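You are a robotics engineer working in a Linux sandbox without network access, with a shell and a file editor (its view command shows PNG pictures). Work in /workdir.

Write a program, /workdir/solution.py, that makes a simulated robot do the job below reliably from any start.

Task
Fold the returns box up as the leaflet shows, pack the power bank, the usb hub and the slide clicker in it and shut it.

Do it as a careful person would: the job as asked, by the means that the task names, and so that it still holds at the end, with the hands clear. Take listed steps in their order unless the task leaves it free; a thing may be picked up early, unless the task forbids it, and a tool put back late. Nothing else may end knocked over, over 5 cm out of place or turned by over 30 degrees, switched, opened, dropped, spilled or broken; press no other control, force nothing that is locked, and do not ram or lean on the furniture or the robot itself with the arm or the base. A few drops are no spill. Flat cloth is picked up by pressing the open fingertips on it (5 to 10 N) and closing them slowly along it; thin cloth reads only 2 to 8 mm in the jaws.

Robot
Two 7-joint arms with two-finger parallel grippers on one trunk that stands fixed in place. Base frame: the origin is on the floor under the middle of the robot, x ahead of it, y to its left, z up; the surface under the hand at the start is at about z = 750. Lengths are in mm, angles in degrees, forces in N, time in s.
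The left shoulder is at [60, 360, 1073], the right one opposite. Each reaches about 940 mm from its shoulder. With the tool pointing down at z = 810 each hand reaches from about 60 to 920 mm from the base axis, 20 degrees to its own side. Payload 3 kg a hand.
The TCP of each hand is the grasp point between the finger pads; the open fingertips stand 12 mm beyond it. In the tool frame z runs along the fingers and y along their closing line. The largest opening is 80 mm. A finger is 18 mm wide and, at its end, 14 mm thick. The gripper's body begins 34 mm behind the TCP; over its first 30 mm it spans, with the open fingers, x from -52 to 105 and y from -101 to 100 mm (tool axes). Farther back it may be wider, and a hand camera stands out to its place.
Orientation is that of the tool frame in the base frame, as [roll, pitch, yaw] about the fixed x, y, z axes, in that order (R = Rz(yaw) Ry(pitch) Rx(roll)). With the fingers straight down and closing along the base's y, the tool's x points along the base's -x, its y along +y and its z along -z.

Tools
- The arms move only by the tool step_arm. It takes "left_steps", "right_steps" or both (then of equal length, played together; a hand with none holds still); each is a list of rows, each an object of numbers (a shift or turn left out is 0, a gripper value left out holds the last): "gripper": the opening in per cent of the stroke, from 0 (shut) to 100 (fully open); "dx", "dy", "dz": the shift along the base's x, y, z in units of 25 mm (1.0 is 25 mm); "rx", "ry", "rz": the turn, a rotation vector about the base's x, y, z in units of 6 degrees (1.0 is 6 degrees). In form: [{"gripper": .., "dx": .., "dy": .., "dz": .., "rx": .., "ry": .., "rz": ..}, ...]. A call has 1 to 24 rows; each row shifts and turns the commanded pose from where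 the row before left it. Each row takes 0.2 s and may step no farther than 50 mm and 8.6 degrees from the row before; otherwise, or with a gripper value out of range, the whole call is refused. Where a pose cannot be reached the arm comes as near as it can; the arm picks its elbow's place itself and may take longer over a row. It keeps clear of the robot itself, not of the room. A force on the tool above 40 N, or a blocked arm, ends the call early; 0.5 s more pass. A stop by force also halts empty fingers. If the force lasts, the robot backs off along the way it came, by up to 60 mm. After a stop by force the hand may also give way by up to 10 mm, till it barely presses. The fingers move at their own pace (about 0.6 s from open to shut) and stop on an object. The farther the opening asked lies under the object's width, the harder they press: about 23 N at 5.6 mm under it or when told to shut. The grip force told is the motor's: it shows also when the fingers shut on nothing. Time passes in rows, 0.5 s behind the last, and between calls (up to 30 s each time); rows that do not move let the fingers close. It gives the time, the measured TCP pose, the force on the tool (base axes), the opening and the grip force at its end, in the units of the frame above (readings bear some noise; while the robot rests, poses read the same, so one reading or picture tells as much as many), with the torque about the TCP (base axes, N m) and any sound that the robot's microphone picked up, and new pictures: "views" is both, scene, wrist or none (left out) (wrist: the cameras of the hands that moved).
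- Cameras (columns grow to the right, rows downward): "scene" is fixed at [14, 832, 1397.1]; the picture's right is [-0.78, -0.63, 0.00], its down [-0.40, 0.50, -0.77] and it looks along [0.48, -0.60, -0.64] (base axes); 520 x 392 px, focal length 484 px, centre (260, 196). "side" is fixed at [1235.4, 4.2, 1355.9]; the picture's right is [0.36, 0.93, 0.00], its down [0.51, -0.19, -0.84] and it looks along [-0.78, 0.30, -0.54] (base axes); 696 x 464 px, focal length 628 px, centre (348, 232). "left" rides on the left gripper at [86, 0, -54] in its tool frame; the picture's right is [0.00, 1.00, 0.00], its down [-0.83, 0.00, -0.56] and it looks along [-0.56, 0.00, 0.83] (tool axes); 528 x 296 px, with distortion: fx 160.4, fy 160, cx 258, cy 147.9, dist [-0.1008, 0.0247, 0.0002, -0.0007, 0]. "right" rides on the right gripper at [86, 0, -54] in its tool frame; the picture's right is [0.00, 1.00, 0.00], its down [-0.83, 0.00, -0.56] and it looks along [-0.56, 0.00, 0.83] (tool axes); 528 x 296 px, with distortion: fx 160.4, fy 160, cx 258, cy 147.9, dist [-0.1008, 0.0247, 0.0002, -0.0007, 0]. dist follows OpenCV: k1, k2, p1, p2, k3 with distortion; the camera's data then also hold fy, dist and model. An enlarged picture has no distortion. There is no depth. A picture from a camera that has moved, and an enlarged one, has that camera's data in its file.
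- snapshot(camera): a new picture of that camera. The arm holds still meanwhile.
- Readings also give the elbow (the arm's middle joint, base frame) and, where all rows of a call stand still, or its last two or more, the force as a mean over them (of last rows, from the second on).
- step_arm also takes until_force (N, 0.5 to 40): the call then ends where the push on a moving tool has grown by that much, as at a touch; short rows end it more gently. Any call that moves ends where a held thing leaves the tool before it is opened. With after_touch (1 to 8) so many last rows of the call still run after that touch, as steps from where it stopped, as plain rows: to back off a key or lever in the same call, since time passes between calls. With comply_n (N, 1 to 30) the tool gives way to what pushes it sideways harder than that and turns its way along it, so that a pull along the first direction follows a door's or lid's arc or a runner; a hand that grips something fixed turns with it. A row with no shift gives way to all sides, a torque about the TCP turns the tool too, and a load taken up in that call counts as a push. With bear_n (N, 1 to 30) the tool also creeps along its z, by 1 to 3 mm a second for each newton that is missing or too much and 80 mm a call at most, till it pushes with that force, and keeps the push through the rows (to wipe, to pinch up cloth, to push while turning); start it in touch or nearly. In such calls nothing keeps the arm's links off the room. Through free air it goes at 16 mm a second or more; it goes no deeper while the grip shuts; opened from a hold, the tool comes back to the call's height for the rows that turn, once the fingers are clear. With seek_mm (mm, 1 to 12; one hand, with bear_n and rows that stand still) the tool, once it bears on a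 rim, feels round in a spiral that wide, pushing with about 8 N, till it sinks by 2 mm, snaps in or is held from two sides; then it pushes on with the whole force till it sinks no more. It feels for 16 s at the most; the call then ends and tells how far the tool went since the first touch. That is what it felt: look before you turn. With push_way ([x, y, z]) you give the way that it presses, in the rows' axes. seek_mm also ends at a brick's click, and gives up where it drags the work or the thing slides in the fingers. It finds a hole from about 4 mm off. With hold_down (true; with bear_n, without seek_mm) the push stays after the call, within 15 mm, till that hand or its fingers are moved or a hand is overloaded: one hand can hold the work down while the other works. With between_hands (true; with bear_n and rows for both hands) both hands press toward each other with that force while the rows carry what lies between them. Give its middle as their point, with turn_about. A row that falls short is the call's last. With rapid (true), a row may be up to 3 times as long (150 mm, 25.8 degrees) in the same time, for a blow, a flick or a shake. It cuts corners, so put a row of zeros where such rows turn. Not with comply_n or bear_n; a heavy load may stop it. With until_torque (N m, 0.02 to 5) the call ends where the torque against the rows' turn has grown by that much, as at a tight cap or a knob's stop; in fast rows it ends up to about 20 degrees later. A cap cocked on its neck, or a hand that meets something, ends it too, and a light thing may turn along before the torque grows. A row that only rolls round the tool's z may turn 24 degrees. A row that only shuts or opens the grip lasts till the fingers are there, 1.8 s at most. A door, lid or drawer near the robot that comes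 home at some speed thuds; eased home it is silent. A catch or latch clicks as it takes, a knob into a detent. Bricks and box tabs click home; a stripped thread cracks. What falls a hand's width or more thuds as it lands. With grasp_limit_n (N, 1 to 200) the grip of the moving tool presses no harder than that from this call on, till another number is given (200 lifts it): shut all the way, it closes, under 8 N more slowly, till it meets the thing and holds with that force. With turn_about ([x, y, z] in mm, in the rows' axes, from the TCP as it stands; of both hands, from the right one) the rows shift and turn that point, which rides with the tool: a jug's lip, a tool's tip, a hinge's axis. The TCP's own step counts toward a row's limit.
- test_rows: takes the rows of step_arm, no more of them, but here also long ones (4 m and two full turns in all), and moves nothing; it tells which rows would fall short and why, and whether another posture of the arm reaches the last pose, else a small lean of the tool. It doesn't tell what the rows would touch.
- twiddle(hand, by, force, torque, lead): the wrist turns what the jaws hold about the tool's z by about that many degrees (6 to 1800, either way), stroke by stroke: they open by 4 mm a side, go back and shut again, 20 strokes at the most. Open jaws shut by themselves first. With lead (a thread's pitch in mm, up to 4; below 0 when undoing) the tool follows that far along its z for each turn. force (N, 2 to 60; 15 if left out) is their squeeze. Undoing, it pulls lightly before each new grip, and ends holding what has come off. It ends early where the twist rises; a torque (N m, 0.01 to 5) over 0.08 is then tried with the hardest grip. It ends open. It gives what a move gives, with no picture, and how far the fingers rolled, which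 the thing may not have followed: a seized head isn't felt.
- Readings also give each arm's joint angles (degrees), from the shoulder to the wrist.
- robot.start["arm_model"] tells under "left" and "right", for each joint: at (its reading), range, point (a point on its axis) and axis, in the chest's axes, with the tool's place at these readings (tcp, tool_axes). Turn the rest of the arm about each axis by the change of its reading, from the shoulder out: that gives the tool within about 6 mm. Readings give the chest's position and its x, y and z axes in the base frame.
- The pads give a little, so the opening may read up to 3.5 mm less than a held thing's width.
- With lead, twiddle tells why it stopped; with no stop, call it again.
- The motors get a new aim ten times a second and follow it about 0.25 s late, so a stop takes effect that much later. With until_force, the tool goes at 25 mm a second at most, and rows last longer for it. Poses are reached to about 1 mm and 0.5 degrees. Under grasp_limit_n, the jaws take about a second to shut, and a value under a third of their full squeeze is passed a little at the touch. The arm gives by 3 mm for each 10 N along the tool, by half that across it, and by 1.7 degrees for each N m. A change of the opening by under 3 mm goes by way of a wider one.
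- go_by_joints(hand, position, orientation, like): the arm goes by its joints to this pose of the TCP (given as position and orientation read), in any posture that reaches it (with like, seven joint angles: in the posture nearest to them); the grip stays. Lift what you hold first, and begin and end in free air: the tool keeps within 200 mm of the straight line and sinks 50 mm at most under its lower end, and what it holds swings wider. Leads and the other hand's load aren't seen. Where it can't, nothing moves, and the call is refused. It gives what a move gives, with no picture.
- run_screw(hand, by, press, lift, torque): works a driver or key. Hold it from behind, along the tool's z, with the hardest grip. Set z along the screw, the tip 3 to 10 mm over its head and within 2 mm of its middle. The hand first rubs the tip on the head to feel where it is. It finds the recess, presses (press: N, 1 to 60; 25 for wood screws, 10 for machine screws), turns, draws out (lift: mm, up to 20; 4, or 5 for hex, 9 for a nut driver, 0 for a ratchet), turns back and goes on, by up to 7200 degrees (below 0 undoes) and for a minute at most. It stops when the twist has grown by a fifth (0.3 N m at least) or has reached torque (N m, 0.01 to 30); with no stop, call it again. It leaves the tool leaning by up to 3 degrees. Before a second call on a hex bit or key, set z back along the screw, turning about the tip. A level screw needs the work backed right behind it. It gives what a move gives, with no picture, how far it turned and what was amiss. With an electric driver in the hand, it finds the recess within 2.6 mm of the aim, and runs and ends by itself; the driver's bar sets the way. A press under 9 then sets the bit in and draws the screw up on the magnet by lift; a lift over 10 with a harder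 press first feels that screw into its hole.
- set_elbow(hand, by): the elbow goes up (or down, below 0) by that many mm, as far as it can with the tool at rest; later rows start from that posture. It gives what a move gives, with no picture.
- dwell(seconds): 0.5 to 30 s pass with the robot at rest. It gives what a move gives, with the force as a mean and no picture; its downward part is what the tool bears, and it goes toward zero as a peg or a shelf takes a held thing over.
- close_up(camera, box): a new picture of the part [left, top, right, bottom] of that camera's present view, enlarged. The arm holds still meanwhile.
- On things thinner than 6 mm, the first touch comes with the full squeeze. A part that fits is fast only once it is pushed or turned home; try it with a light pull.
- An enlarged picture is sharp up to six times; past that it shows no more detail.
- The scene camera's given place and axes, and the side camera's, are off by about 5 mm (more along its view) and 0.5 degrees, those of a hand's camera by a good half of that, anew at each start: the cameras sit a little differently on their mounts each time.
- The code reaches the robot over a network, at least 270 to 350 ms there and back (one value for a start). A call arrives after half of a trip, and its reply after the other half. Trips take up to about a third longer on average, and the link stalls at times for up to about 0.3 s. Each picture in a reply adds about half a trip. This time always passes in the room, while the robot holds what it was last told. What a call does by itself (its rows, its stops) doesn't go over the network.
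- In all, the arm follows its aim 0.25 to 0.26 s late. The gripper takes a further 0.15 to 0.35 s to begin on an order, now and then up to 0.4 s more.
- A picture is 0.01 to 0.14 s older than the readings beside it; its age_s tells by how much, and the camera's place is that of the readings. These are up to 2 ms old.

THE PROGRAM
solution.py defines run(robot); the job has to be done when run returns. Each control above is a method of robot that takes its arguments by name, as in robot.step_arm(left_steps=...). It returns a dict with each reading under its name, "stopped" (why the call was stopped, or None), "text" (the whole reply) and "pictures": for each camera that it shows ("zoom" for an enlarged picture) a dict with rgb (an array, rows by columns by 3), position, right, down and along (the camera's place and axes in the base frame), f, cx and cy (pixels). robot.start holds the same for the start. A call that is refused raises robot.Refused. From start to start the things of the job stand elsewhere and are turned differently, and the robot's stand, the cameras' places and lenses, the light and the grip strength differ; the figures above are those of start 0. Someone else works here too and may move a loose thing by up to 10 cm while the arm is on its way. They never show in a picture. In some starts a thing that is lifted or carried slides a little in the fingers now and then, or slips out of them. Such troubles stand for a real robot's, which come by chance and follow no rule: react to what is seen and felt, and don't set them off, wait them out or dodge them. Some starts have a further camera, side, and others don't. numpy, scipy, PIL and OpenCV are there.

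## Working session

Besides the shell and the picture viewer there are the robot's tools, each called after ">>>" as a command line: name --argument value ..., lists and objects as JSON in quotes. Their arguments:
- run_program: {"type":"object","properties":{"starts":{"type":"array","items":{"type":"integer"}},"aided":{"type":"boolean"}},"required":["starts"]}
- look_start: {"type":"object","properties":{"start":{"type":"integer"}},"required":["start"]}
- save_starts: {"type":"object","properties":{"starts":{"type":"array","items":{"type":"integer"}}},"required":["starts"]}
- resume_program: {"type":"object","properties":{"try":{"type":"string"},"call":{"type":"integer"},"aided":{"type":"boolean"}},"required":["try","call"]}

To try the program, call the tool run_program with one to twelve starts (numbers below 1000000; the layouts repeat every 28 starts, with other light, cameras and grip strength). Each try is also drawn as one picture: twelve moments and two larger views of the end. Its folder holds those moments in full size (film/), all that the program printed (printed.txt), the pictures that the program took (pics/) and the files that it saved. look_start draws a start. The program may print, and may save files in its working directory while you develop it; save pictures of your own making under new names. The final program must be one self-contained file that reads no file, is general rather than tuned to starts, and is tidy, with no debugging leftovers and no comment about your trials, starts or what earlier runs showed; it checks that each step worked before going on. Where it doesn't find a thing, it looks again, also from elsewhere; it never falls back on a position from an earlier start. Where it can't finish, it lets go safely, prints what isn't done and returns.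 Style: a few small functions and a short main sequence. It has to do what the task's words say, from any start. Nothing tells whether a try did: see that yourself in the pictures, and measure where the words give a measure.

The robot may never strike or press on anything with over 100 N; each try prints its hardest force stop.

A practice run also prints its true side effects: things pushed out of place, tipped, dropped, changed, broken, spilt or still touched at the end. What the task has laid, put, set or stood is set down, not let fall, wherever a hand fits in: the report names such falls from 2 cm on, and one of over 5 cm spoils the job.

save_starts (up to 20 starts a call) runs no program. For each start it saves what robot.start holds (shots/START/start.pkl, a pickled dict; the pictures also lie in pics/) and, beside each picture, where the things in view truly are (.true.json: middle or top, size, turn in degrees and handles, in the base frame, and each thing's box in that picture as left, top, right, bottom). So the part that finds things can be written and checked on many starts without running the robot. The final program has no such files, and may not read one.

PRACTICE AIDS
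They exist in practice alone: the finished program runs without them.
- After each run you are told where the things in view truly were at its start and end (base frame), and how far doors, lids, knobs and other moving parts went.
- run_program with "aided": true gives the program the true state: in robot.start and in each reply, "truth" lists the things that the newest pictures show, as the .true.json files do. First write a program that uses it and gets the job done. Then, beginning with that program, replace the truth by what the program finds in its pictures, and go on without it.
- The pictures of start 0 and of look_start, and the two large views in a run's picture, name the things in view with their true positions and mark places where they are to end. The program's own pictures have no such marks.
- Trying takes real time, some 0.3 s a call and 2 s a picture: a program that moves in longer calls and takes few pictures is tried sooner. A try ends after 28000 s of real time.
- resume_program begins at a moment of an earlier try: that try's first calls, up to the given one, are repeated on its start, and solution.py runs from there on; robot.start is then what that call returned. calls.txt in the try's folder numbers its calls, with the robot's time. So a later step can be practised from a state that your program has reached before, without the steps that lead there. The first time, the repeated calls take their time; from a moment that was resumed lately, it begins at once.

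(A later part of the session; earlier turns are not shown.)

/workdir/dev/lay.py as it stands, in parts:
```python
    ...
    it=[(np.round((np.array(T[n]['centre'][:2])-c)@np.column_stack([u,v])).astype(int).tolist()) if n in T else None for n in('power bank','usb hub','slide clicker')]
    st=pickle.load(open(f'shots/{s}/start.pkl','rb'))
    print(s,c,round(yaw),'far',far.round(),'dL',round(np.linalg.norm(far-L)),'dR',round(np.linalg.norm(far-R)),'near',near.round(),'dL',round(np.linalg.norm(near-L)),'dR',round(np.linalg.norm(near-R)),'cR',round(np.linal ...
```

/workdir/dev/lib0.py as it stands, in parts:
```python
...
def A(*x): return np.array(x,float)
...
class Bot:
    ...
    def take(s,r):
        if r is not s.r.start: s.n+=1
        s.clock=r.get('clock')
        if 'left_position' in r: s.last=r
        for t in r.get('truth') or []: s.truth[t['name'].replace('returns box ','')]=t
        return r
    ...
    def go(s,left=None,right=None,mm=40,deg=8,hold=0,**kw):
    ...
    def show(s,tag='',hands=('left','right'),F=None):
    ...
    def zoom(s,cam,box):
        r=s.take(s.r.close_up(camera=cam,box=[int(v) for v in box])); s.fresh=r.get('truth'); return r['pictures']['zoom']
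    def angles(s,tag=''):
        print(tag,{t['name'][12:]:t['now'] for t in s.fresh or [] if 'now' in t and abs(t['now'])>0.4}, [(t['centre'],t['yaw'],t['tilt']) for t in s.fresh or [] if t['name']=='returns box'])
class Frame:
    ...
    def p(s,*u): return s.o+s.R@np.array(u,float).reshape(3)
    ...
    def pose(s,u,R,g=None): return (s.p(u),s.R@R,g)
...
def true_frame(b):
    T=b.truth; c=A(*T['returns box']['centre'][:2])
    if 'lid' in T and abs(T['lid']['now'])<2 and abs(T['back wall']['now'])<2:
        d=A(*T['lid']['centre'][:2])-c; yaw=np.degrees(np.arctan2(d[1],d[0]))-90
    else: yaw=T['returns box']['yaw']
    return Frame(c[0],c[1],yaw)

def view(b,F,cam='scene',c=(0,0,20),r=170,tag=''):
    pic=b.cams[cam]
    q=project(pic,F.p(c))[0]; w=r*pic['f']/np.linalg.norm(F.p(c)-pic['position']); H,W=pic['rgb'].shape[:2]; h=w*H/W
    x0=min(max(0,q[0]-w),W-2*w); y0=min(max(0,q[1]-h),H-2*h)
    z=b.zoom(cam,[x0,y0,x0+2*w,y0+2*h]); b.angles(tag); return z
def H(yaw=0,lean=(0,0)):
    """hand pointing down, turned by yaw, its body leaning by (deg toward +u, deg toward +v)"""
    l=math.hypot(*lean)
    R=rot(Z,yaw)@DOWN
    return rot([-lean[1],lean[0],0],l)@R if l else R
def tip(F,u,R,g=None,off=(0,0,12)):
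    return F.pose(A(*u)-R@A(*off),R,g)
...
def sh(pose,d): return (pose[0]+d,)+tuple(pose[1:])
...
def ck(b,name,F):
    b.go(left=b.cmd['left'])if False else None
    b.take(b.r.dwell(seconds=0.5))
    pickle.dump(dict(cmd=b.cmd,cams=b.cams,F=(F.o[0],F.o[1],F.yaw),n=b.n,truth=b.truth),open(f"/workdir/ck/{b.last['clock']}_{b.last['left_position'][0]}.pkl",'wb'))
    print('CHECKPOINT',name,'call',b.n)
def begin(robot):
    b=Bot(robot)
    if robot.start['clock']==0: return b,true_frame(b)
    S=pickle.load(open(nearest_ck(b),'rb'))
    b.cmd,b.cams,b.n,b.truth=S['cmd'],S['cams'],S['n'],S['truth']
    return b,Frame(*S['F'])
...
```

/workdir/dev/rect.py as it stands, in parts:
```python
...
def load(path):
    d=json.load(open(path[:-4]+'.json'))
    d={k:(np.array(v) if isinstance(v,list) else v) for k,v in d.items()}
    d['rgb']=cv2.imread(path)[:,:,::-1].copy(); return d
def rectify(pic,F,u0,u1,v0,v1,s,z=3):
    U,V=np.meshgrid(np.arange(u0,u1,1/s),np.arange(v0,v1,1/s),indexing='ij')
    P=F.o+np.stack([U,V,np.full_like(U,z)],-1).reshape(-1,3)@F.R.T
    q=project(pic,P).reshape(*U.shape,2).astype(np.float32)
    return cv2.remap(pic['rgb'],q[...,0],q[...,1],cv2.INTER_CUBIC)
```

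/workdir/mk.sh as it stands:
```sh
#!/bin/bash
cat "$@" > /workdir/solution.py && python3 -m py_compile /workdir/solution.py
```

```bash
cd /workdir; cat dev/lay2.py | head -40; cat dev/rect.py; python -c "import mujoco" ; pip list 2>/dev/null | head -30; nproc; python - <<'E'
import json
t=json.load(open('shots/11/pics/000_side.true.json'))
for x in (t if isinstance(t,list) else t.get('things',t)): print({k:v for k,v in x.items() if k!='box'})
E
```

```text
import json,glob,numpy as np,pickle
for s in range(28):
    T={}
    for f in glob.glob(f'shots/{s}/pics/*.true.json'):
        for t in json.load(open(f))['things']: T[t['name'].replace('returns box ','')]=t
    c=np.array(T['returns box']['centre'][:2]); d=np.array(T['lid']['centre'][:2])-c; yaw=np.degrees(np.arctan2(d[1],d[0]))-90
    u=np.array([np.cos(np.radians(yaw)),np.sin(np.radians(yaw))]); v=np.array([-u[1],u[0]])
    l=T.get('leaflet')
    if l:
        a=np.radians(l['yaw']); e=np.array([np.cos(a),np.sin(a)]); n=np.array([-e[1],e[0]]); n*=np.sign(n[0])
        m=np.array(l['centre'][:2]); foot=m-n*l['size'][1]/2
        P=[np.round((foot+k*e*l['size'][0]/2-c)@np.column_stack([u,v])).astype(int).tolist() for k in(-1,1)]
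        print(s,c,round(yaw),l['centre'],l['size'],l['yaw'],l['tilt'],P)
    else: print(s,c,round(yaw),list(k for k in T if 'leaf' in k))
import sys,json,numpy as np,cv2
exec(open('/workdir/dev/lib0.py').read())
def load(path):
    d=json.load(open(path[:-4]+'.json'))
    d={k:(np.array(v) if isinstance(v,list) else v) for k,v in d.items()}
    d['rgb']=cv2.imread(path)[:,:,::-1].copy(); return d
def rectify(pic,F,u0,u1,v0,v1,s,z=3):
    U,V=np.meshgrid(np.arange(u0,u1,1/s),np.arange(v0,v1,1/s),indexing='ij')
    P=F.o+np.stack([U,V,np.full_like(U,z)],-1).reshape(-1,3)@F.R.T
    q=project(pic,P).reshape(*U.shape,2).astype(np.float32)
    return cv2.remap(pic['rgb'],q[...,0],q[...,1],cv2.INTER_CUBIC)
2
{'name': 'returns box', 'centre': [575.0, 242.0, 751.0], 'size': [203.0, 153.0, 3.0], 'yaw': 15.0, 'tilt': 0, 'foot_top_z': [750.0, 753.0]}
{'name': 'power bank', 'centre': [444.0, -135.0, 760.0], 'size': [44.0, 92.0, 20.0], 'yaw': 85.0, 'tilt': 0, 'foot_top_z': [750.0, 770.0]}
{'name': 'returns box inside', 'top': [575.0, 244.0, 753.0], 'size': [176.0, 116.0], 'yaw': 15.0}
{'name': 'usb hub', 'centre': [739.0, -1.0, 759.0], 'size': [96.0, 34.0, 19.0], 'yaw': -53.0, 'tilt': 0, 'foot_top_z': [750.0, 769.0]}
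{'name': 'slide clicker', 'centre': [638.0, -137.0, 760.0], 'size': [36.0, 100.0, 20.0], 'yaw': 76.0, 'tilt': 0, 'foot_top_z': [750.0, 770.0]}
{'name': 'returns box left side', 'centre': [453.0, 209.0, 751.0], 'moves': 'turns', 'axis': [-0.26, 0.96, 0.0], 'pivot': [477.0, 215.0, 751.0], 'now': 0.0, 'shut_open': [90.0, 0.0]}
{'name': 'returns box left back ear', 'centre': [426.0, 307.0, 751.0], 'handles': [[430.0, 331.0, 751.0]], 'moves': 'turns', 'axis': [0.96, 0.26, 0.0], 'pivot': [433.0, 279.0, 751.0], 'now': 0.0, 'shut_open': [90.0, 0.0]}
{'name': 'returns box back wall', 'centre': [548.0, 341.0, 751.0], 'moves': 'turns', 'axis': [0.96, 0.26, 0.0], 'pivot': [555.0, 316.0, 751.0], 'now': -0.0, 'shut_open': [90.0, 0.0]}
{'name': 'returns box left front ear', 'centre': [480.0, 110.0, 751.0], 'handles': [[496.0, 91.0, 751.0]], 'moves': 'turns', 'axis': [-0.96, -0.26, 0.0], 'pivot': [471.0, 138.0, 751.0], 'now': -0.0, 'shut_open': [90.0, 0.0]}
{'name': 'returns box front wall', 'centre': [602.0, 144.0, 751.0], 'moves': 'turns', 'axis': [-0.96, -0.26, 0.0], 'pivot': [595.0, 168.0, 751.0], 'now': -0.0, 'shut_open': [90.0, 0.0]}
{'name': 'returns box left lid wing', 'centre': [409.0, 407.0, 751.0], 'handles': [[391.0, 414.0, 751.0]], 'moves': 'turns', 'axis': [-0.26, 0.96, 0.0], 'pivot': [429.0, 409.0, 751.0], 'now': 0.0, 'shut_open': [90.0, 0.0]}
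{'name': 'returns box wall top', 'centre': [610.0, 116.0, 751.0], 'moves': 'turns', 'axis': [-0.96, -0.26, 0.0], 'pivot': [609.0, 119.0, 751.0], 'now': -0.0, 'shut_open': [90.0, 0.0]}
{'name': 'returns box lid', 'centre': [522.0, 434.0, 751.0], 'moves': 'turns', 'axis': [0.96, 0.26, 0.0], 'pivot': [541.0, 365.0, 751.0], 'now': 0.0, 'shut_open': [90.0, 0.0]}
{'name': 'returns box inner wall', 'centre': [617.0, 88.0, 751.0], 'handles': [[622.0, 72.0, 751.0]], 'moves': 'turns', 'axis': [-0.96, -0.26, 0.0], 'pivot': [611.0, 113.0, 751.0], 'now': -0.0, 'shut_open': [90.0, 0.0]}
{'name': 'returns box right side', 'centre': [698.0, 276.0, 751.0], 'moves': 'turns', 'axis': [0.26, -0.96, 0.0], 'pivot': [673.0, 269.0, 751.0], 'now': 0.0, 'shut_open': [90.0, 0.0]}
{'name': 'returns box right back ear', 'centre': [671.0, 374.0, 751.0], 'handles': [[661.0, 394.0, 751.0]], 'moves': 'turns', 'axis': [0.96, 0.26, 0.0], 'pivot': [679.0, 347.0, 751.0], 'now': 0.0, 'shut_open': [90.0, 0.0]}
```

View /workdir/v/scenes0.png

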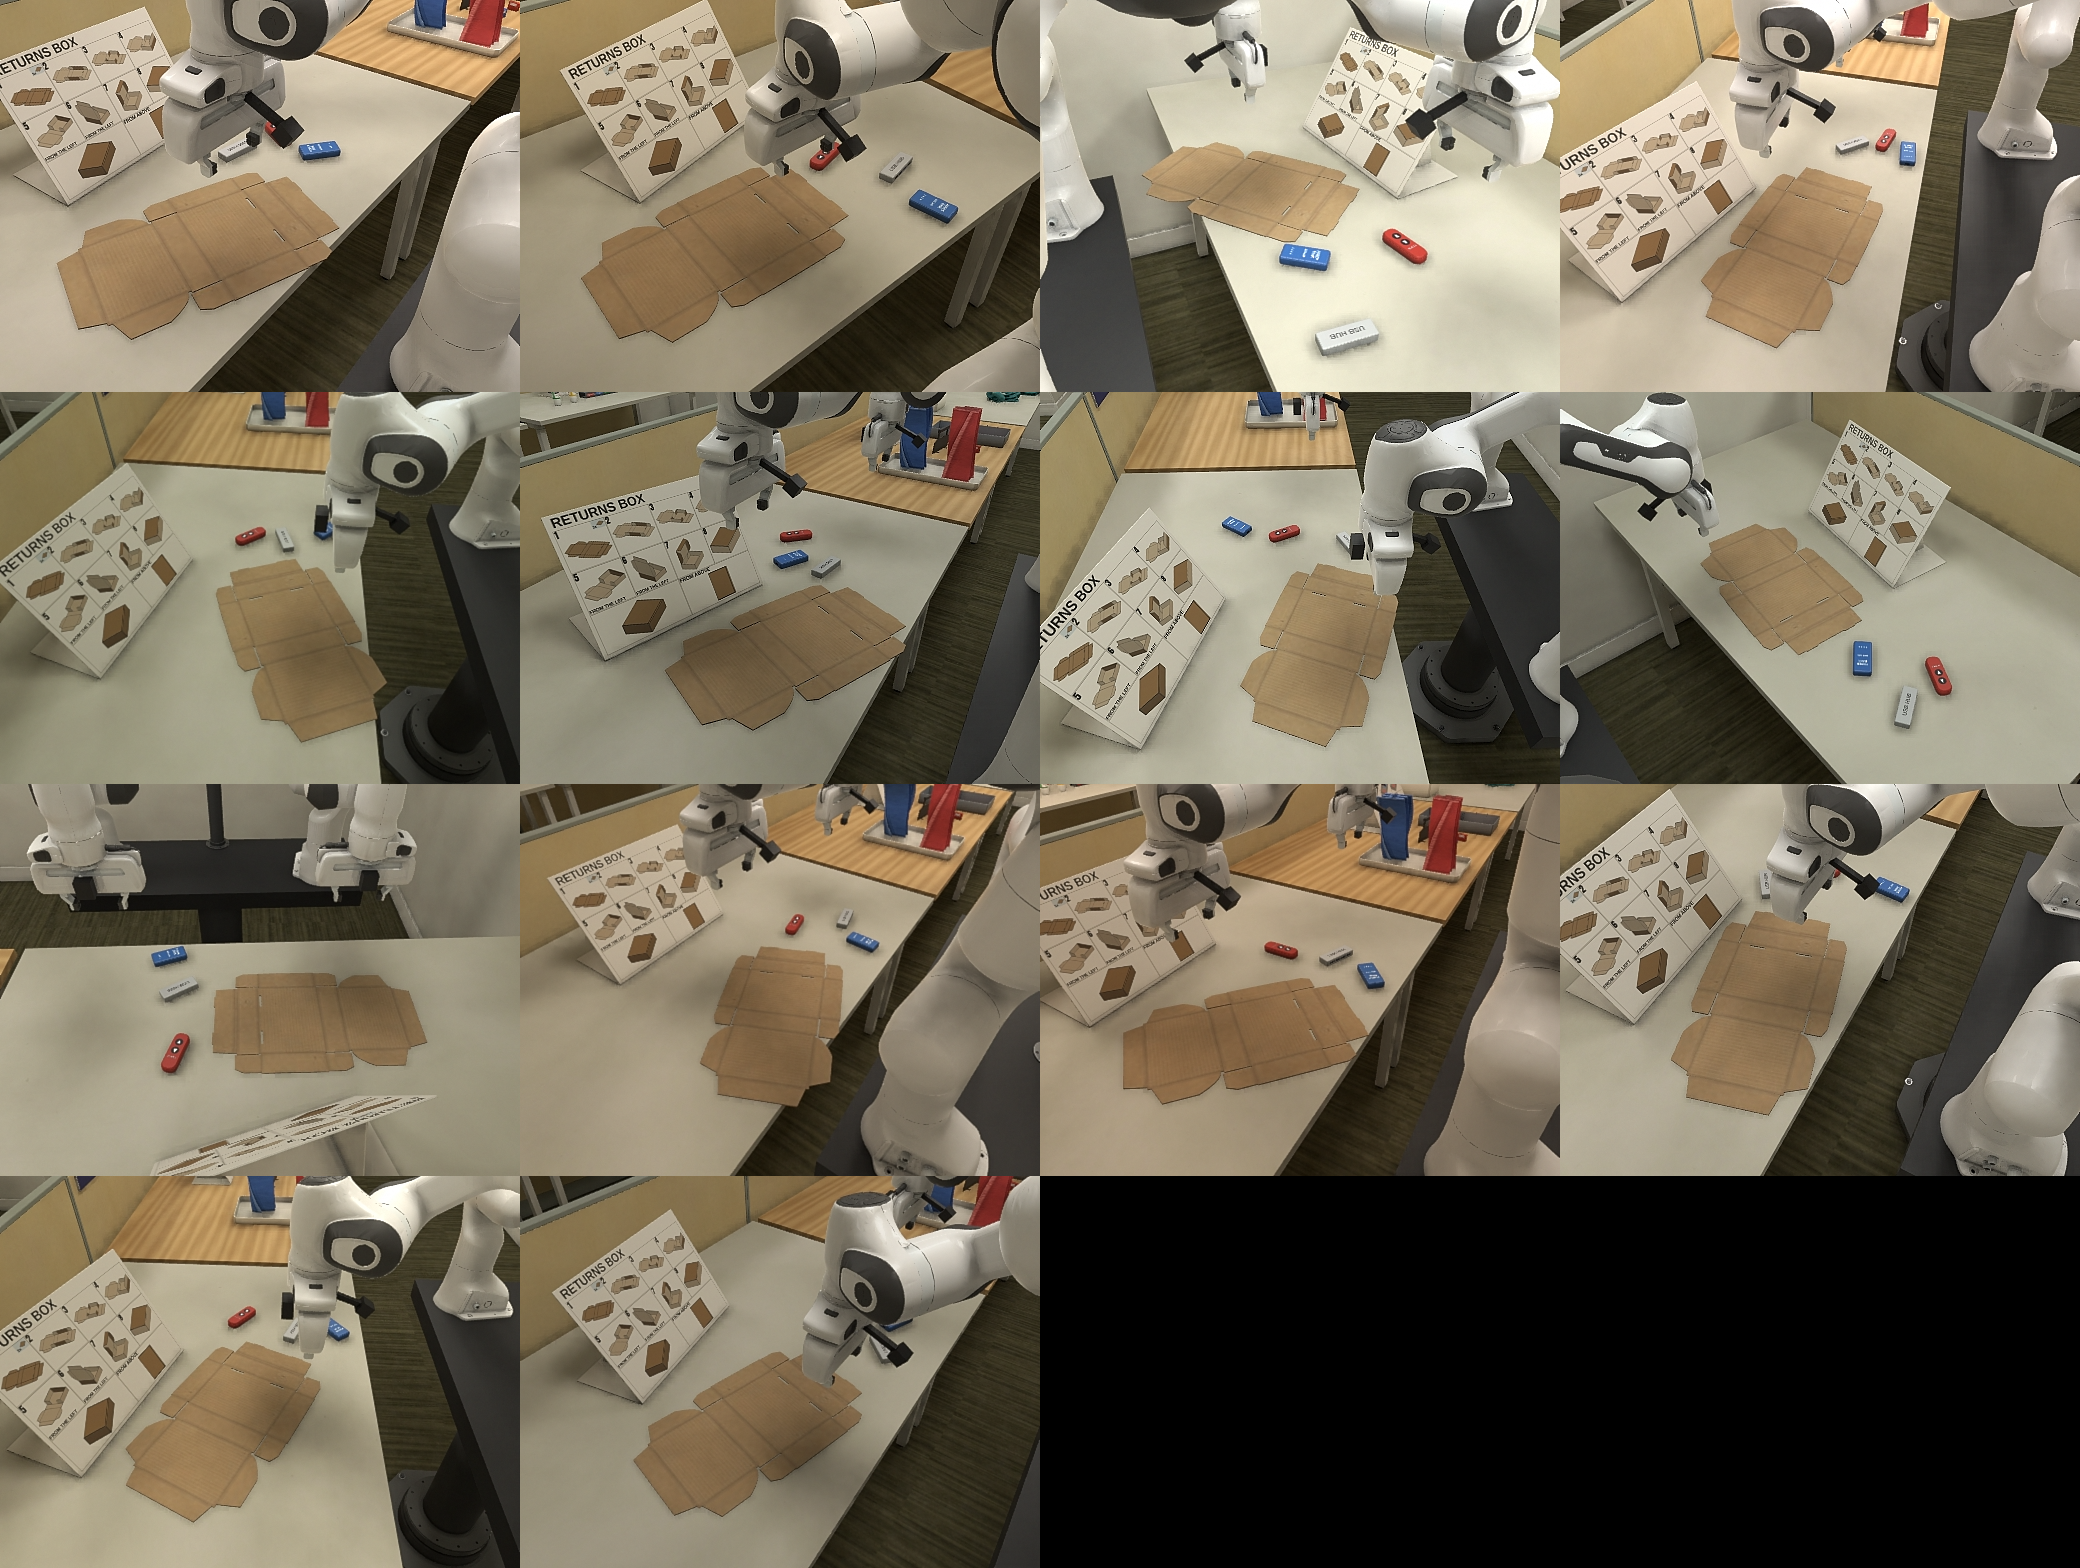

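```bash
cd /workdir; cat > dev/edge.py <<'E'
import json,glob,numpy as np,pickle,cv2
exec(open('/workdir/dev/rect.py').read())
tiles=[]
for s in range(28):
    T={}
    for f in glob.glob(f'shots/{s}/pics/*.true.json'):
        for t in json.load(open(f))['things']: T[t['name'].replace('returns box ','')]=t
    st=pickle.load(open(f'shots/{s}/start.pkl','rb'))
    F=Frame(0,0,0)
    im=rectify(st['pictures']['scene'],F,200,1100,-500,700,0.3,0)
    g=im.astype(float).mean(2); d=g[4:]-g[:-4]; d[(g[4:]==0)|(g[:-4]==0)]=0
    sc=np.clip(d,0,60).sum(1)[:110]; e=200+(np.argmax(sc)+2)/0.3
    l=T.get('leaflet'); c=np.array(T['returns box']['centre'][:2])
    d=np.array(T['lid']['centre'][:2])-c; yaw=np.degrees(np.arctan2(d[1],d[0]))-90
    P=None
    if l:
        a=np.radians(l['yaw']); ee=np.array([np.cos(a),np.sin(a)]); n=np.array([-ee[1],ee[0]]); n*=np.sign(n[0])
        m=np.array(l['centre'][:2]); foot=m-n*l['size'][1]/2
        P=[np.round(foot+k*ee*l['size'][0]/2-[e,0]).astype(int).tolist() for k in(-1,1)]
    G=Frame(c[0],c[1],yaw)
    print(s,'edge',round(e),'c-e',round(c[0]-e),'y',c[1],'yaw',round(yaw),'near side ends',[round(G.p(-153,v,0)[0]-e) for v in(-70,70)],'leaflet',P,[(round(T[k]['centre'][0]-e),round(T[k]['centre'][1])) for k in('power bank','usb hub','slide clicker')])
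E
python dev/edge.py
```

```text
0 edge 307 c-e 184 y 329.0 yaw -21 near side ends [16, 67] leaflet None [(201, 2), (354, 117), (322, 3)]
1 edge 377 c-e 272 y 244.0 yaw -3 near side ends [116, 123] leaflet None [(71, -81), (205, -121), (337, -30)]
2 edge 320 c-e 174 y 263.0 yaw 41 near side ends [104, 12] leaflet None [(150, 12), (135, -183), (341, -34)]
3 edge 277 c-e 241 y 137.0 yaw -8 near side ends [80, 100] leaflet [[544, 456], [408, 59]] [(47, -186), (207, -183), (117, -232)]
4 edge 420 c-e 198 y 61.0 yaw 24 near side ends [86, 30] leaflet None [(90, -283), (221, -220), (322, -223)]
5 edge 317 c-e 179 y 156.0 yaw -24 near side ends [11, 67] leaflet [[497, 454], [382, 51]] [(379, -86), (278, -101), (437, -217)]
6 edge 427 c-e 149 y 181.0 yaw -21 near side ends [-19, 32] leaflet None [(418, -191), (74, -98), (267, -152)]
7 edge 480 c-e 225 y 333.0 yaw -4 near side ends [67, 78] leaflet None [(220, 49), (203, -108), (318, -98)]
8 edge 440 c-e 264 y 194.0 yaw -1 near side ends [110, 112] leaflet None [(41, -118), (165, -81), (359, -72)]
9 edge 267 c-e 181 y 176.0 yaw 25 near side ends [71, 13] leaflet None [(100, -133), (201, -219), (317, -98)]
10 edge 330 c-e 182 y 229.0 yaw -41 near side ends [20, 112] leaflet None [(70, -45), (188, -87), (331, -34)]
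11 edge 367 c-e 208 y 242.0 yaw 15 near side ends [79, 42] leaflet None [(77, -135), (372, -1), (271, -137)]
12 edge 370 c-e 309 y 92.0 yaw -25 near side ends [141, 199] leaflet None [(83, -178), (189, -164), (341, -215)]
13 edge 420 c-e 256 y 99.0 yaw -15 near side ends [90, 125] leaflet None [(165, -346), (146, -217), (286, -378)]
14 edge 370 c-e 135 y 108.0 yaw 11 near side ends [-1, -29] leaflet [[501, 395], [450, -22]] [(84, -147), (194, -146), (204, -302)]
15 edge 313 c-e 221 y 132.0 yaw 2 near side ends [71, 65] leaflet [[423, 406], [386, -13]] [(79, -56), (248, -175), (390, -123)]
16 edge 403 c-e 198 y 120.0 yaw 29 near side ends [98, 30] leaflet None [(108, -138), (255, -147), (350, -114)]
17 edge 427 c-e 194 y 165.0 yaw 25 near side ends [84, 26] leaflet None [(460, -57), (41, -227), (191, -130)]
18 edge 327 c-e 200 y 183.0 yaw 20 near side ends [80, 33] leaflet [[378, 405], [444, -10]] [(113, -291), (49, 1), (295, -92)]
19 edge 310 c-e 154 y 112.0 yaw 10 near side ends [16, -9] leaflet [[468, 443], [490, 23]] [(146, -196), (450, -119), (239, -81)]
20 edge 383 c-e 170 y 96.0 yaw -22 near side ends [2, 54] leaflet None [(91, -156), (232, -150), (256, -270)]
21 edge 420 c-e 152 y 77.0 yaw -30 near side ends [-16, 53] leaflet None [(75, -182), (341, -2), (148, -214)]
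22 edge 327 c-e 300 y 332.0 yaw -19 near side ends [133, 178] leaflet None [(115, -60), (391, 89), (265, -18)]
23 edge 427 c-e 158 y 135.0 yaw 11 near side ends [22, -5] leaflet None [(72, -226), (200, -144), (387, -117)]
24 edge 320 c-e 197 y 209.0 yaw -1 near side ends [42, 46] leaflet None [(134, -59), (418, -119), (232, -175)]
25 edge 433 c-e 263 y 160.0 yaw -4 near side ends [105, 115] leaflet None [(63, -156), (167, -107), (334, -113)]
26 edge 413 c-e 157 y 178.0 yaw 9 near side ends [16, -5] leaflet None [(335, -195), (143, -276), (143, -96)]
27 edge 437 c-e 131 y 173.0 yaw 18 near side ends [8, -36] leaflet None [(88, -84), (399, -21), (246, -94)]
```

```bash
cd /workdir
cat > dev/st2.py <<'E'
EDGE=[307,377,320,277,420,317,427,480,440,267,330,367,370,420,370,313,403,427,327,310,383,420,327,427,320,433,413,437]
def cs(a): return math.cos(math.radians(a)),math.sin(math.radians(a))
def yaw_of(h,R):
    zt=R[:,2]; ax=np.cross(zt,-Z); n=np.linalg.norm(ax)
    U=Rot.from_rotvec(ax/n*math.asin(min(1,n))).as_matrix()@R if n>1e-6 else R
    y=math.degrees(math.atan2(-U[1,0],-U[0,0]))
    lo=-260 if h=='left' else -100
    return (y-lo)%360+lo
def travel(b,zsafe=110,**to):
    ways={}
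    for h,t in to.items():
        p,R=b.cmd[h]; z=750+zsafe+12
        a=A(p[0],p[1],max(p[2],z)); c=A(t[0][0],t[0][1],max(t[0][2],z))
        y0,y1=yaw_of(h,R),yaw_of(h,t[1]); g=t[2] if len(t)>2 else None
        ways[h]=[(a,R),((a+c)/2,H((y0+y1)/2),g),(c,t[1],g),t]
    return b.go(**ways,mm=35,hold=1)
def home(b,*hands):
    travel(b,**{h:(A(400,480 if h=='left' else -250,950),H(-60 if h=='left' else 60)) for h in hands})
def look(b,F,tag='',cam='side'):
    view(b,F,cam,r=260,c=(0,40,20),tag=tag)
def corner(R,g=0):
    C=np.array([[x,y,12.] for x in(-9,9) for y in(-14-g/2,14+g/2)])@R.T
    return C[C[:,2]<C[:,2].min()+.5].mean(0)
def hold(b,F,h,u,v,yaw,lean=(0,0),depth=7):
    R=H(yaw,lean); P=lambda z:F.pose(A(u,v,z)-corner(R),R,0)
    travel(b,**{h:P(9)}); b.go(**{h:P(3-depth)},mm=1.5,hold=2); b.show('hold',[h],F=F)
def between(F,G,t):
    o=F.o+(G.o-F.o)*t; return Frame(o[0],o[1],F.yaw+(G.yaw-F.yaw)*t)
def drag(b,F,G,depth=4):
    spots={'left':((0,190),H(-90)),'right':((-30,-150),H(90))}
    P=lambda K,z:{h:tip(K,(*u,z),R,0) for h,(u,R) in spots.items()}
    travel(b,**P(F,9)); b.go(**P(F,3-depth),mm=1.5,hold=2); b.show('press',F=F)
    n=int(max(np.linalg.norm(P(F,0)[h][0]-P(G,0)[h][0]) for h in spots)/1.8)+2
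    for i in range(0,n,24):
        ps=[P(between(F,G,k/n),3-depth) for k in range(i+1,min(n,i+24)+1)]
        r=b.go(**{h:[p[h] for p in ps] for h in spots}); b.show('drag',F=G)
        if r['stopped']: break
    b.go(**{h:sh(b.cmd[h],20*Z) for h in spots},mm=5)
def sweep(F,s,v,a,lean,deep,bite=0,yaw=None,g=70,hinge=101.6,L=51.4):
    """pose of the x-face that holds side s at angle a"""
    c,sn=cs(a); e,n,f=A(c,sn),A(sn,-c),A(*cs(lean)[::-1])
    T=L*e+1.5*n-deep*(f if a<90-lean else e)-bite*e
    yaw=(-180 if s>0 else 0) if yaw is None else yaw
    R=H(yaw,(s*lean,0)); side=np.sign(R[0,0])*-s
    return tip(F,(s*(hinge+T[0]),v,1.5+T[1]),R,g,off=(9*side,0,12))
def grip_wall(b,F,h,s,v,lean=0,z=25):
    R=H(-90 if h=='left' else 90,(0,lean))
    travel(b,zsafe=80,**{h:tip(F,(s*101.6,v,z),R,44)})
    b.go(**{h:[tip(F,(s*101.6,v,z),R,g) for g in(30,20,10,0)]},hold=3); b.show('grip',[h],F=F)
def let_go(b,h,g=40):
    b.go(**{h:(*b.cmd[h][:2],g)},hold=2)
def dwell(b,t): b.take(b.r.dwell(seconds=t))
E
cat > dev/e10.py <<'E'
def run(robot):
    b,F=begin(robot); edge=EDGE[11]
    G=Frame(edge+120,200,12)
    drag(b,F,G); home(b,'left','right'); look(b,G); F=true_frame(b); print(F.o,F.yaw)
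    ck(b,'dragged',F)
    hold(b,F,'left',55,45,-90,(12,25))
    S=lambda a,bite=0,lean=25: sweep(F,-1,-10,a,lean,14,bite)
    travel(b,right=S(0,-10))
    b.go(right=S(0,1),mm=2,hold=1); b.show('bite',F=F)
    for a0 in (0,15,30,60):
        a1={0:15,15:30,30:60,60:90}[a0]
        b.go(right=[S(a,max(0,2-a/20)) for a in np.arange(a0+3,a1+1,3)],hold=2); b.show(f'a{a1}',['right'],F=F)
    look(b,F)
    b.go(right=[S(a) for a in range(90,30,-6)]); look(b,F,'short')
    b.go(right=[S(a) for a in range(36,91,6)],hold=2); b.show('90',['right'],F=F)
    for k in range(3): dwell(b,10); b.show('dwell',['right'],F=F)
    b.go(right=[S(a) for a in range(90,30,-6)]); look(b,F,'after dwell')
    dwell(b,30); look(b,F,'30 s later')
    home(b,'left','right')
    ck(b,'near90',F)
E
./mk.sh dev/lib0.py dev/st2.py dev/e10.py
```

```text
(no output)
```

>>> run_program --starts '[11]' --aided true

```text
start 11: the program ran to its end; ended at 135 s after 30 calls; force stops 0; side effects: none; picture: runs/029_start11/film.png
truly, at the start (base frame, mm): returns box middle [575.0, 242.0, 751.0], turned 15.0 degrees; power bank middle [444.0, -135.0, 760.0], turned 85.0 degrees; returns box inside top [575.0, 244.0, 753.0], turned 15.0 degrees; usb hub middle [739.0, -1.0, 759.0], turned -53.0 degrees; slide clicker middle [638.0, -137.0, 760.0], turned 76.0 degrees; returns box left side middle [453.0, 209.0, 751.0], turned to 0.0 degrees (shut 90.0, open 0.0); returns box left back ear middle [426.0, 307.0, 751.0], turned to 0.0 degrees (shut 90.0, open 0.0); returns box back wall middle [548.0, 341.0, 751.0], turned to -0.0 degrees (shut 90.0, open 0.0); returns box left front ear middle [480.0, 110.0, 751.0], turned to -0.0 degrees (shut 90.0, open 0.0); returns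 box front wall middle [602.0, 144.0, 751.0], turned to -0.0 degrees (shut 90.0, open 0.0); returns box left lid wing middle [409.0, 407.0, 751.0], turned to 0.0 degrees (shut 90.0, open 0.0); returns box wall top middle [610.0, 116.0, 751.0], turned to -0.0 degrees (shut 90.0, open 0.0); returns box lid middle [522.0, 434.0, 751.0], turned to 0.0 degrees (shut 90.0, open 0.0); returns box inner wall middle [617.0, 88.0, 751.0], turned to -0.0 degrees (shut 90.0, open 0.0); returns box right side middle [698.0, 276.0, 751.0], turned to 0.0 degrees (shut 90.0, open 0.0); returns box right back ear middle [671.0, 374.0, 751.0], turned to 0.0 degrees (shut 90.0, open 0.0)
truly, at the end (base frame, mm): returns box middle [498.0, 203.0, 751.0], turned 12.0 degrees; power bank middle [444.0, -135.0, 760.0], turned 85.0 degrees; returns box inside top [497.0, 205.0, 753.0], turned 12.0 degrees; usb hub middle [739.0, -1.0, 759.0], turned -53.0 degrees; slide clicker middle [638.0, -137.0, 760.0], turned 76.0 degrees; returns box lid flap middle [435.0, 488.0, 752.0], turned to 0.1 degrees (shut 90.0, open 0.0); returns box lid middle [455.0, 398.0, 752.0], turned to -0.0 degrees (shut 90.0, open 0.0); returns box left lid wing middle [341.0, 376.0, 752.0], turned to 0.1 degrees (shut 90.0, open 0.0); returns box right lid wing middle [568.0, 426.0, 752.0], turned to 0.5 degrees (shut 90.0, open 0.0); returns box left back ear middle [360.0, 278.0, 771.0], turned to 0.0 degrees (shut 90.0, open 0.0); returns box back wall middle [476.0, 303.0, 752.0], turned to 0.0 degrees (shut 90.0, open 0.0); returns box right back ear middle [600.0, 330.0, 752.0], turned to 0.1 degrees (shut 90.0, open 0.0); returns box left side middle [382.0, 178.0, 771.0], turned to 48.8 degrees (shut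 90.0, open 0.0); returns box left front ear middle [404.0, 78.0, 771.0], turned to 0.0 degrees (shut 90.0, open 0.0); returns box inner wall middle [532.0, 47.0, 752.0], turned to 0.1 degrees (shut 90.0, open 0.0); returns box right side middle [622.0, 230.0, 752.0], turned to 1.3 degrees (shut 90.0, open 0.0)
truly, parts that move: returns box left side turns from 90 (shut) to 0 (open) degrees: 0 at the start, 0 to 86.2 on the way, 48.8 at the end; returns box left back ear turns from 90 (shut) to 0 (open) degrees: 0 at the start, 0 to 0 on the way, 0 at the end; returns box back wall turns from 90 (shut) to 0 (open) degrees: -0 at the start, -0 to 0.7 on the way, 0 at the end; returns box left front ear turns from 90 (shut) to 0 (open) degrees: -0 at the start, -0 to -0 on the way, 0 at the end; returns box front wall turns from 90 (shut) to 0 (open) degrees: -0 at the start, -0 to 0.1 on the way, 0 at the end; returns box left lid wing turns from 90 (shut) to 0 (open) degrees: 0 at the start, 0 to 0.2 on the way, 0.1 at the end; returns box wall top turns from 90 (shut) to 0 (open) degrees: -0 at the start, -0.1 to -0 on the way, -0.1 at the end; returns box lid turns from 90 (shut) to 0 (open) degrees: 0 at the start, -0.1 to 0 on the way, -0 at the end
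press 7.2 l p[ -0.  189.6  15.1] e[-0.  -0.4  4.1] f[-3.7 -1.3 11.9] o0.1 g22.5 | r p[ -30.9 -150.3   15.1] e[-0.9 -0.3  4.1] f[-2.9 -1.8  7.5] o0.1 g22.9 
drag 12.9 l p[ 52.  203.4  15.1] e[ 2.  -0.1  4.1] f[ 3.6  2.1 11.4] o0.1 g22.7 | r p[  34.6 -136.8   15.2] e[2.3 0.5 4.2] f[ 3.  -0.   7.2] o0.1 g22.8 
drag 18.6 l p[ 17.4 193.3  15.2] e[ 0.7 -1.2  4.2] f[2.8 3.6 9.9] o0.1 g22.9 | r p[  -6.5 -145.7   15.2] e[2.7 0.1 4.2] f[ 2.5 -0.3  7.7] o0.1 g22.7 
drag 21.9 l p[  0.9 188.5  15.3] e[ 0.9 -1.5  4.3] f[3.  3.1 9.5] o0.1 g23.5 | r p[ -27.1 -150.2   15.3] e[ 2.9 -0.2  4.3] f[ 2.1 -0.7  8.7] o0.1 g22.8 
 {} [([496.0, 202.0, 752.0], 12.0, 0)]
[496. 202. 750.] 12.154941697222228
CHECKPOINT dragged call 9
hold 35.9 l p[43.3 39.5 18.1] e[-0.8 -3.   4.9] f[-2.7 -1.1 10.3] o0.1 g22.3 
bite 42.7 l p[44.  39.7 18.1] e[-0.2 -2.8  4.9] f[-1.3 -1.  10.4] o0.1 g23.1 | r p[-158.4   -9.2   -5.1] e[0.9 0.8 0.5] f[-2.4  0.6  0. ] o69.9 g0.5 
a15 45.0 r p[-156.8  -10.2    7.2] e[ 1.  -0.2 -0.2] f[-1.5 -0.1 -2.9] o69.9 g0.0 
a30 47.2 r p[-154.4   -9.9   19.9] e[-0.7  0.1 -0.1] f[-3.8 -1.5 -2.7] o69.8 g0.0 
a60 50.5 r p[-135.8   -8.9   40.6] e[0.1 1.1 1. ] f[-2.5 -1.5 -1.2] o69.7 g0.1 
a90 53.8 r p[-115.4   -9.2   45.9] e[ 0.9  0.8 -0.1] f[-4.2  0.2 -1.1] o69.9 g0.2 
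 {'left side': 86.2, 'right side': 1.4, 'right lid wing': 0.5} [([499.0, 203.0, 751.0], 12.0, 0)]
short {'left side': 44.6, 'right side': 1.4, 'right lid wing': 0.5} [([499.0, 203.0, 751.0], 12.0, 0)]
90 61.0 r p[-116.2   -9.4   47. ] e[0.1 0.6 1. ] f[-2.9 -0.8  0.4] o69.6 g0.1 
dwell 71.8 r p[-116.2   -9.3   47.1] e[0.2 0.7 1.1] f[-3.4  0.5 -1.1] o69.6 g0.1 
dwell 82.7 r p[-116.2   -9.3   47.1] e[0.2 0.7 1.1] f[-1.7 -0.9 -0.8] o69.6 g0.0 
dwell 93.5 r p[-116.1   -9.3   47.1] e[0.3 0.7 1.1] f[-2.4 -0.7 -1.1] o69.6 g0.0 
after dwell {'left side': 48.9, 'right side': 1.3, 'right lid wing': 0.5} [([499.0, 203.0, 751.0], 12.0, 0)]
30 s later {'left side': 48.9, 'right side': 1.3, 'right lid wing': 0.5} [([499.0, 203.0, 751.0], 12.0, 0)]
CHECKPOINT near90 call 30
```

```bash
cd /workdir; cat > dev/e11.py <<'E'
def run(robot):
    b,F=begin(robot); edge=EDGE[11]
    hold(b,F,'left',128,40,-180,(0,0),depth=8)
    S=lambda a,bite=0,lean=25: sweep(F,-1,-10,a,lean,14,bite,hinge=-101.6,L=254.6)
    travel(b,right=S(0,-10))
    b.go(right=S(0,1),mm=2,hold=1); b.show('bite',F=F)
    for a0,a1 in ((0,6),(6,15),(15,30),(30,45),(45,55)):
        b.go(right=[S(a,2) for a in np.arange(a0+1,a1+.1,1 if a0<15 else 2)],hold=2); b.show(f'a{a1}',F=F)
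        if a1 in(15,45,55): look(b,F,cam='scene' if a1==45 else 'side')
    b.go(right=[S(a,2) for a in range(54,0,-2)]+[S(0,-10)]); look(b,F,'back')
    home(b,'left','right'); look(b,F)
    ck(b,'paged',F)
E
./mk.sh dev/lib0.py dev/st2.py dev/e11.py
```

```text
(no output)
```

>>> resume_program --try "029_start11" --call 9 --aided true

```text
start 11: the program ran to its end; ended at 66 s after 17 calls; force stops 0; side effects: none; picture: runs/030_start11/film.png
truly, at the start (base frame, mm): returns box middle [575.0, 242.0, 751.0], turned 15.0 degrees; power bank middle [444.0, -135.0, 760.0], turned 85.0 degrees; returns box inside top [575.0, 244.0, 753.0], turned 15.0 degrees; usb hub middle [739.0, -1.0, 759.0], turned -53.0 degrees; slide clicker middle [638.0, -137.0, 760.0], turned 76.0 degrees; returns box left side middle [453.0, 209.0, 751.0], turned to 0.0 degrees (shut 90.0, open 0.0); returns box left back ear middle [426.0, 307.0, 751.0], turned to 0.0 degrees (shut 90.0, open 0.0); returns box back wall middle [548.0, 341.0, 751.0], turned to -0.0 degrees (shut 90.0, open 0.0); returns box left front ear middle [480.0, 110.0, 751.0], turned to -0.0 degrees (shut 90.0, open 0.0); returns box front wall middle [602.0, 144.0, 751.0], turned to -0.0 degrees (shut 90.0, open 0.0); returns box left lid wing middle [409.0, 407.0, 751.0], turned to 0.0 degrees (shut 90.0, open 0.0); returns box wall top middle [610.0, 116.0, 751.0], turned to -0.0 degrees (shut 90.0, open 0.0); returns box lid middle [522.0, 434.0, 751.0], turned to 0.0 degrees (shut 90.0, open 0.0); returns box inner wall middle [617.0, 88.0, 751.0], turned to -0.0 degrees (shut 90.0, open 0.0); returns box right side middle [698.0, 276.0, 751.0], turned to 0.0 degrees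 (shut 90.0, open 0.0); returns box right back ear middle [671.0, 374.0, 751.0], turned to 0.0 degrees (shut 90.0, open 0.0)
truly, at the end (base frame, mm): returns box middle [546.0, 199.0, 752.0], turned 19.0 degrees; power bank middle [444.0, -135.0, 760.0], turned 85.0 degrees; returns box inside top [545.0, 201.0, 753.0], turned 19.0 degrees; usb hub middle [739.0, -1.0, 759.0], turned -53.0 degrees; slide clicker middle [638.0, -137.0, 760.0], turned 76.0 degrees; returns box lid flap middle [453.0, 476.0, 752.0], turned to 0.0 degrees (shut 90.0, open 0.0); returns box lid middle [482.0, 388.0, 751.0], turned to 0.4 degrees (shut 90.0, open 0.0); returns box left lid wing middle [371.0, 354.0, 752.0], turned to 0.1 degrees (shut 90.0, open 0.0); returns box right lid wing middle [591.0, 428.0, 752.0], turned to 1.4 degrees (shut 90.0, open 0.0); returns box back wall middle [513.0, 296.0, 752.0], turned to -0.4 degrees (shut 90.0, open 0.0); returns box left back ear middle [393.0, 255.0, 753.0], turned to 1.3 degrees (shut 90.0, open 0.0); returns box right back ear middle [632.0, 335.0, 762.0], turned to 0.4 degrees (shut 90.0, open 0.0); returns box left front ear middle [458.0, 61.0, 752.0], turned to -0.1 degrees (shut 90.0, open 0.0); returns box left side middle [425.0, 158.0, 752.0], turned to 0.3 degrees (shut 90.0, open 0.0); returns box right side middle [664.0, 239.0, 762.0], turned to 22.8 degrees (shut 90.0, open 0.0); returns box inner wall middle [597.0, 48.0, 752.0], turned to 0.1 degrees (shut 90.0, open 0.0)
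truly, parts that move: returns box left side turns from 90 (shut) to 0 (open) degrees: 0 at the start, 0 to 7.7 on the way, 0.3 at the end; returns box left back ear turns from 90 (shut) to 0 (open) degrees: 0 at the start, 0 to 1.3 on the way, 1.3 at the end; returns box back wall turns from 90 (shut) to 0 (open) degrees: -0 at the start, -0.4 to 14.7 on the way, -0.4 at the end; returns box left front ear turns from 90 (shut) to 0 (open) degrees: -0 at the start, -0.1 to -0 on the way, -0.1 at the end; returns box front wall turns from 90 (shut) to 0 (open) degrees: -0 at the start, -0 to 0.2 on the way, 0.2 at the end; returns box left lid wing turns from 90 (shut) to 0 (open) degrees: 0 at the start, 0 to 0.1 on the way, 0.1 at the end; returns box wall top turns from 90 (shut) to 0 (open) degrees: -0 at the start, -0.1 to -0 on the way, -0.1 at the end; returns box lid turns from 90 (shut) to 0 (open) degrees: 0 at the start, 0 to 6.4 on the way, 0.4 at the end
resume /workdir/ck/29.4_398.9.pkl 28.7 399.3
hold 36.6 l p[127.5  37.3  15.2] e[-0.5 -2.7  8.2] f[-6.1  3.  18.4] o0.0 g22.7 
bite 43.3 l p[127.9  37.2  15.2] e[-0.1 -2.8  8.2] f[-5.7  0.  16.8] o0.0 g22.7 | r p[-158.1   -9.5   -4.9] e[1.2 0.5 0.7] f[ 0.7 -0.1  0.8] o69.6 g0.0 
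a6 45.8 l p[128.5  37.2  15. ] e[ 0.5 -2.8  8. ] f[-0.9  0.8 16.6] o0.0 g23.1 | r p[-156.3  -10.3   21.1] e[ 0.8 -0.3  0.3] f[-1.4 -1.2 -0.8] o69.6 g0.1 
a15 48.9 l p[128.7  37.1  15. ] e[ 0.7 -2.9  8. ] f[-1.5  1.  17. ] o0.0 g22.8 | r p[-149.3   -9.5   60.6] e[0.8 0.5 0.8] f[-2.7 -1.1 -0.5] o69.3 g0.0 
 {'left side': 3.3, 'right side': 13.8, 'back wall': 3.9, 'right lid wing': 1.9, 'lid': 1.2} [([502.0, 203.0, 776.0], 12.0, 14)]
a30 52.3 l p[128.9  37.   15.1] e[ 0.9 -3.   8.1] f[-1.   0.2 15.7] o0.0 g22.9 | r p[-126.1   -9.3  122. ] e[-0.9  0.7  1.1] f[-1.4 -1.1 -0.5] o69.3 g0.0 
a45 55.2 l p[129.   37.   15.2] e[ 1.  -3.   8.2] f[ 0.   0.2 16.2] o0.0 g22.4 | r p[-85.5  -9.1 174.9] e[-0.1  0.9  1.5] f[-4.   0.   0.6] o69.6 g0.0 
 {'left side': 7.5, 'right side': 42.4, 'back wall': 13.3, 'right lid wing': 7.1, 'lid': 5.7} [([526.0, 208.0, 821.0], 13.0, 43)]
STOPPED None ['right hand out of reach, approached as far as the arm can: row 3 (row 3: the arm would meet the other arm; short by 7.0 mm and 0.0 degrees)']
a55 57.1 l p[129.1  37.   15.1] e[ 1.1 -3.   8.1] f[-0.2  0.  16.2] o0.0 g22.6 | r p[-74.5  -9.  185.5] e[0. 0. 0.] f[-3.4 -0.8  0.9] o69.6 g0.0 ['right hand out of reach, approached as far as the arm can: row 3 (row 3: the arm would meet the other arm; short by 7.0 mm and 0.0 degrees)']
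 {'left side': 7.7, 'right side': 45.8, 'back wall': 14.7, 'right lid wing': 8.7, 'lid': 6.3} [([530.0, 209.0, 825.0], 13.0, 46)]
STOPPED None ['right hand out of reach, approached as far as the arm can: row 1 (row 1: the arm would meet the other arm; short by 24.0 mm and 0.0 degrees)']
back {'left side': 7.7, 'right side': 45.8, 'back wall': 14.7, 'right lid wing': 8.7, 'lid': 6.4} [([530.0, 209.0, 825.0], 13.0, 46)]
 {'right lid wing': 1.4, 'left back ear': 1.3, 'right side': 22.8} [([546.0, 199.0, 752.0], 19.0, 0)]
CHECKPOINT paged call 26
```

```bash
cd /workdir
cat >> dev/st2.py <<'E'
def page_turn(b,F,top=40):
    hold(b,F,'left',128,40,-180,(0,0),depth=8)
    S=lambda a,bite=0,lean=25: sweep(F,-1,-10,a,lean,14,bite,hinge=-101.6,L=254.6)
    travel(b,right=S(0,-10))
    b.go(right=S(0,1),mm=2,hold=1)
    b.go(right=[S(a,2) for a in [1,2,3,4.5]+list(range(6,top+1,2))],hold=5); b.show('page',F=F)
    b.go(right=[S(a,2) for a in range(top-3,0,-3)]+[S(0,1),S(0,-10)])
def fold_side(b,F,h,s,v,a0,deep,top=140):
    S=lambda a,bite=0: sweep(F,s,v,a,25,min(14,deep+(a-a0)/5),bite,yaw=0)
    travel(b,**{h:S(a0,-10)})
    b.go(**{h:S(a0,1)},mm=2,hold=1); b.show('bite',[h],F=F)
    b.go(**{h:[S(a,max(0,2-(a-a0)/15)) for a in np.arange(a0+3,90,4)]},hold=1); b.show('90',[h],F=F)
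    b.go(**{h:[S(a) for a in np.linspace(92,top,11)]},hold=10); b.show('top',[h],F=F)
    b.go(**{h:[S(a) for a in np.linspace(top,62,10)]})
def fold_ear(b,F,h,s,e,top=150):
    R=H(-90 if h=='left' else 90); z=30
    def P(a,g=80,r=38):
        c,sn=cs(a); w=1.5+7*abs(c)+9*abs(sn)
        u=101.6-r*sn+w*c; v=73.2+r*c+w*sn
        return tip(F,(s*(u+7+g/2),e*v,z),R,g)
    start=P(0); start=sh(start,F.R@A(s*24,0,0))
    travel(b,zsafe=75,**{h:start})
    way=[P(a) for a in range(0,121,10)]
    l=45
    def Q(g): return tip(F,(s*(103.1-g/2),e*(73.2-l+9),z),R,g)
    ge=2+1.6+l*math.tan(math.radians(180-top))
    way+=[P(130,70),Q(56),Q(48),Q(40),Q(32),Q(ge)]
    b.go(**{h:way},hold=4); b.show('ear',[h],F=F); b.zoom(h,[130,60,400,210]); b.angles()
    b.go(**{h:[Q(40),Q(56),P(130,70),P(120),P(100),P(80),P(65)]},mm=12)
    b.go(**{h:sh(b.cmd[h],40*Z)},mm=12)
E
cat > dev/e12.py <<'E'
def run(robot):
    b,F=begin(robot); edge=EDGE[11]
    page_turn(b,F); look(b,F); F=true_frame(b); print(F.o,F.yaw)
    hold(b,F,'left',50,35,-180,(10,10))
    fold_side(b,F,'right',-1,-10,0,14); look(b,F); F=true_frame(b); print(F.o,F.yaw)
    home(b,'left')
    hold(b,F,'right',-40,-45,90,(-5,-25))
    fold_side(b,F,'left',1,10,b.truth['right side']['now'],9); look(b,F)
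    home(b,'left','right'); look(b,F); F=true_frame(b); print(F.o,F.yaw)
    ck(b,'sides',F)
E
./mk.sh dev/lib0.py dev/st2.py dev/e12.py
```

```text
(no output)
```

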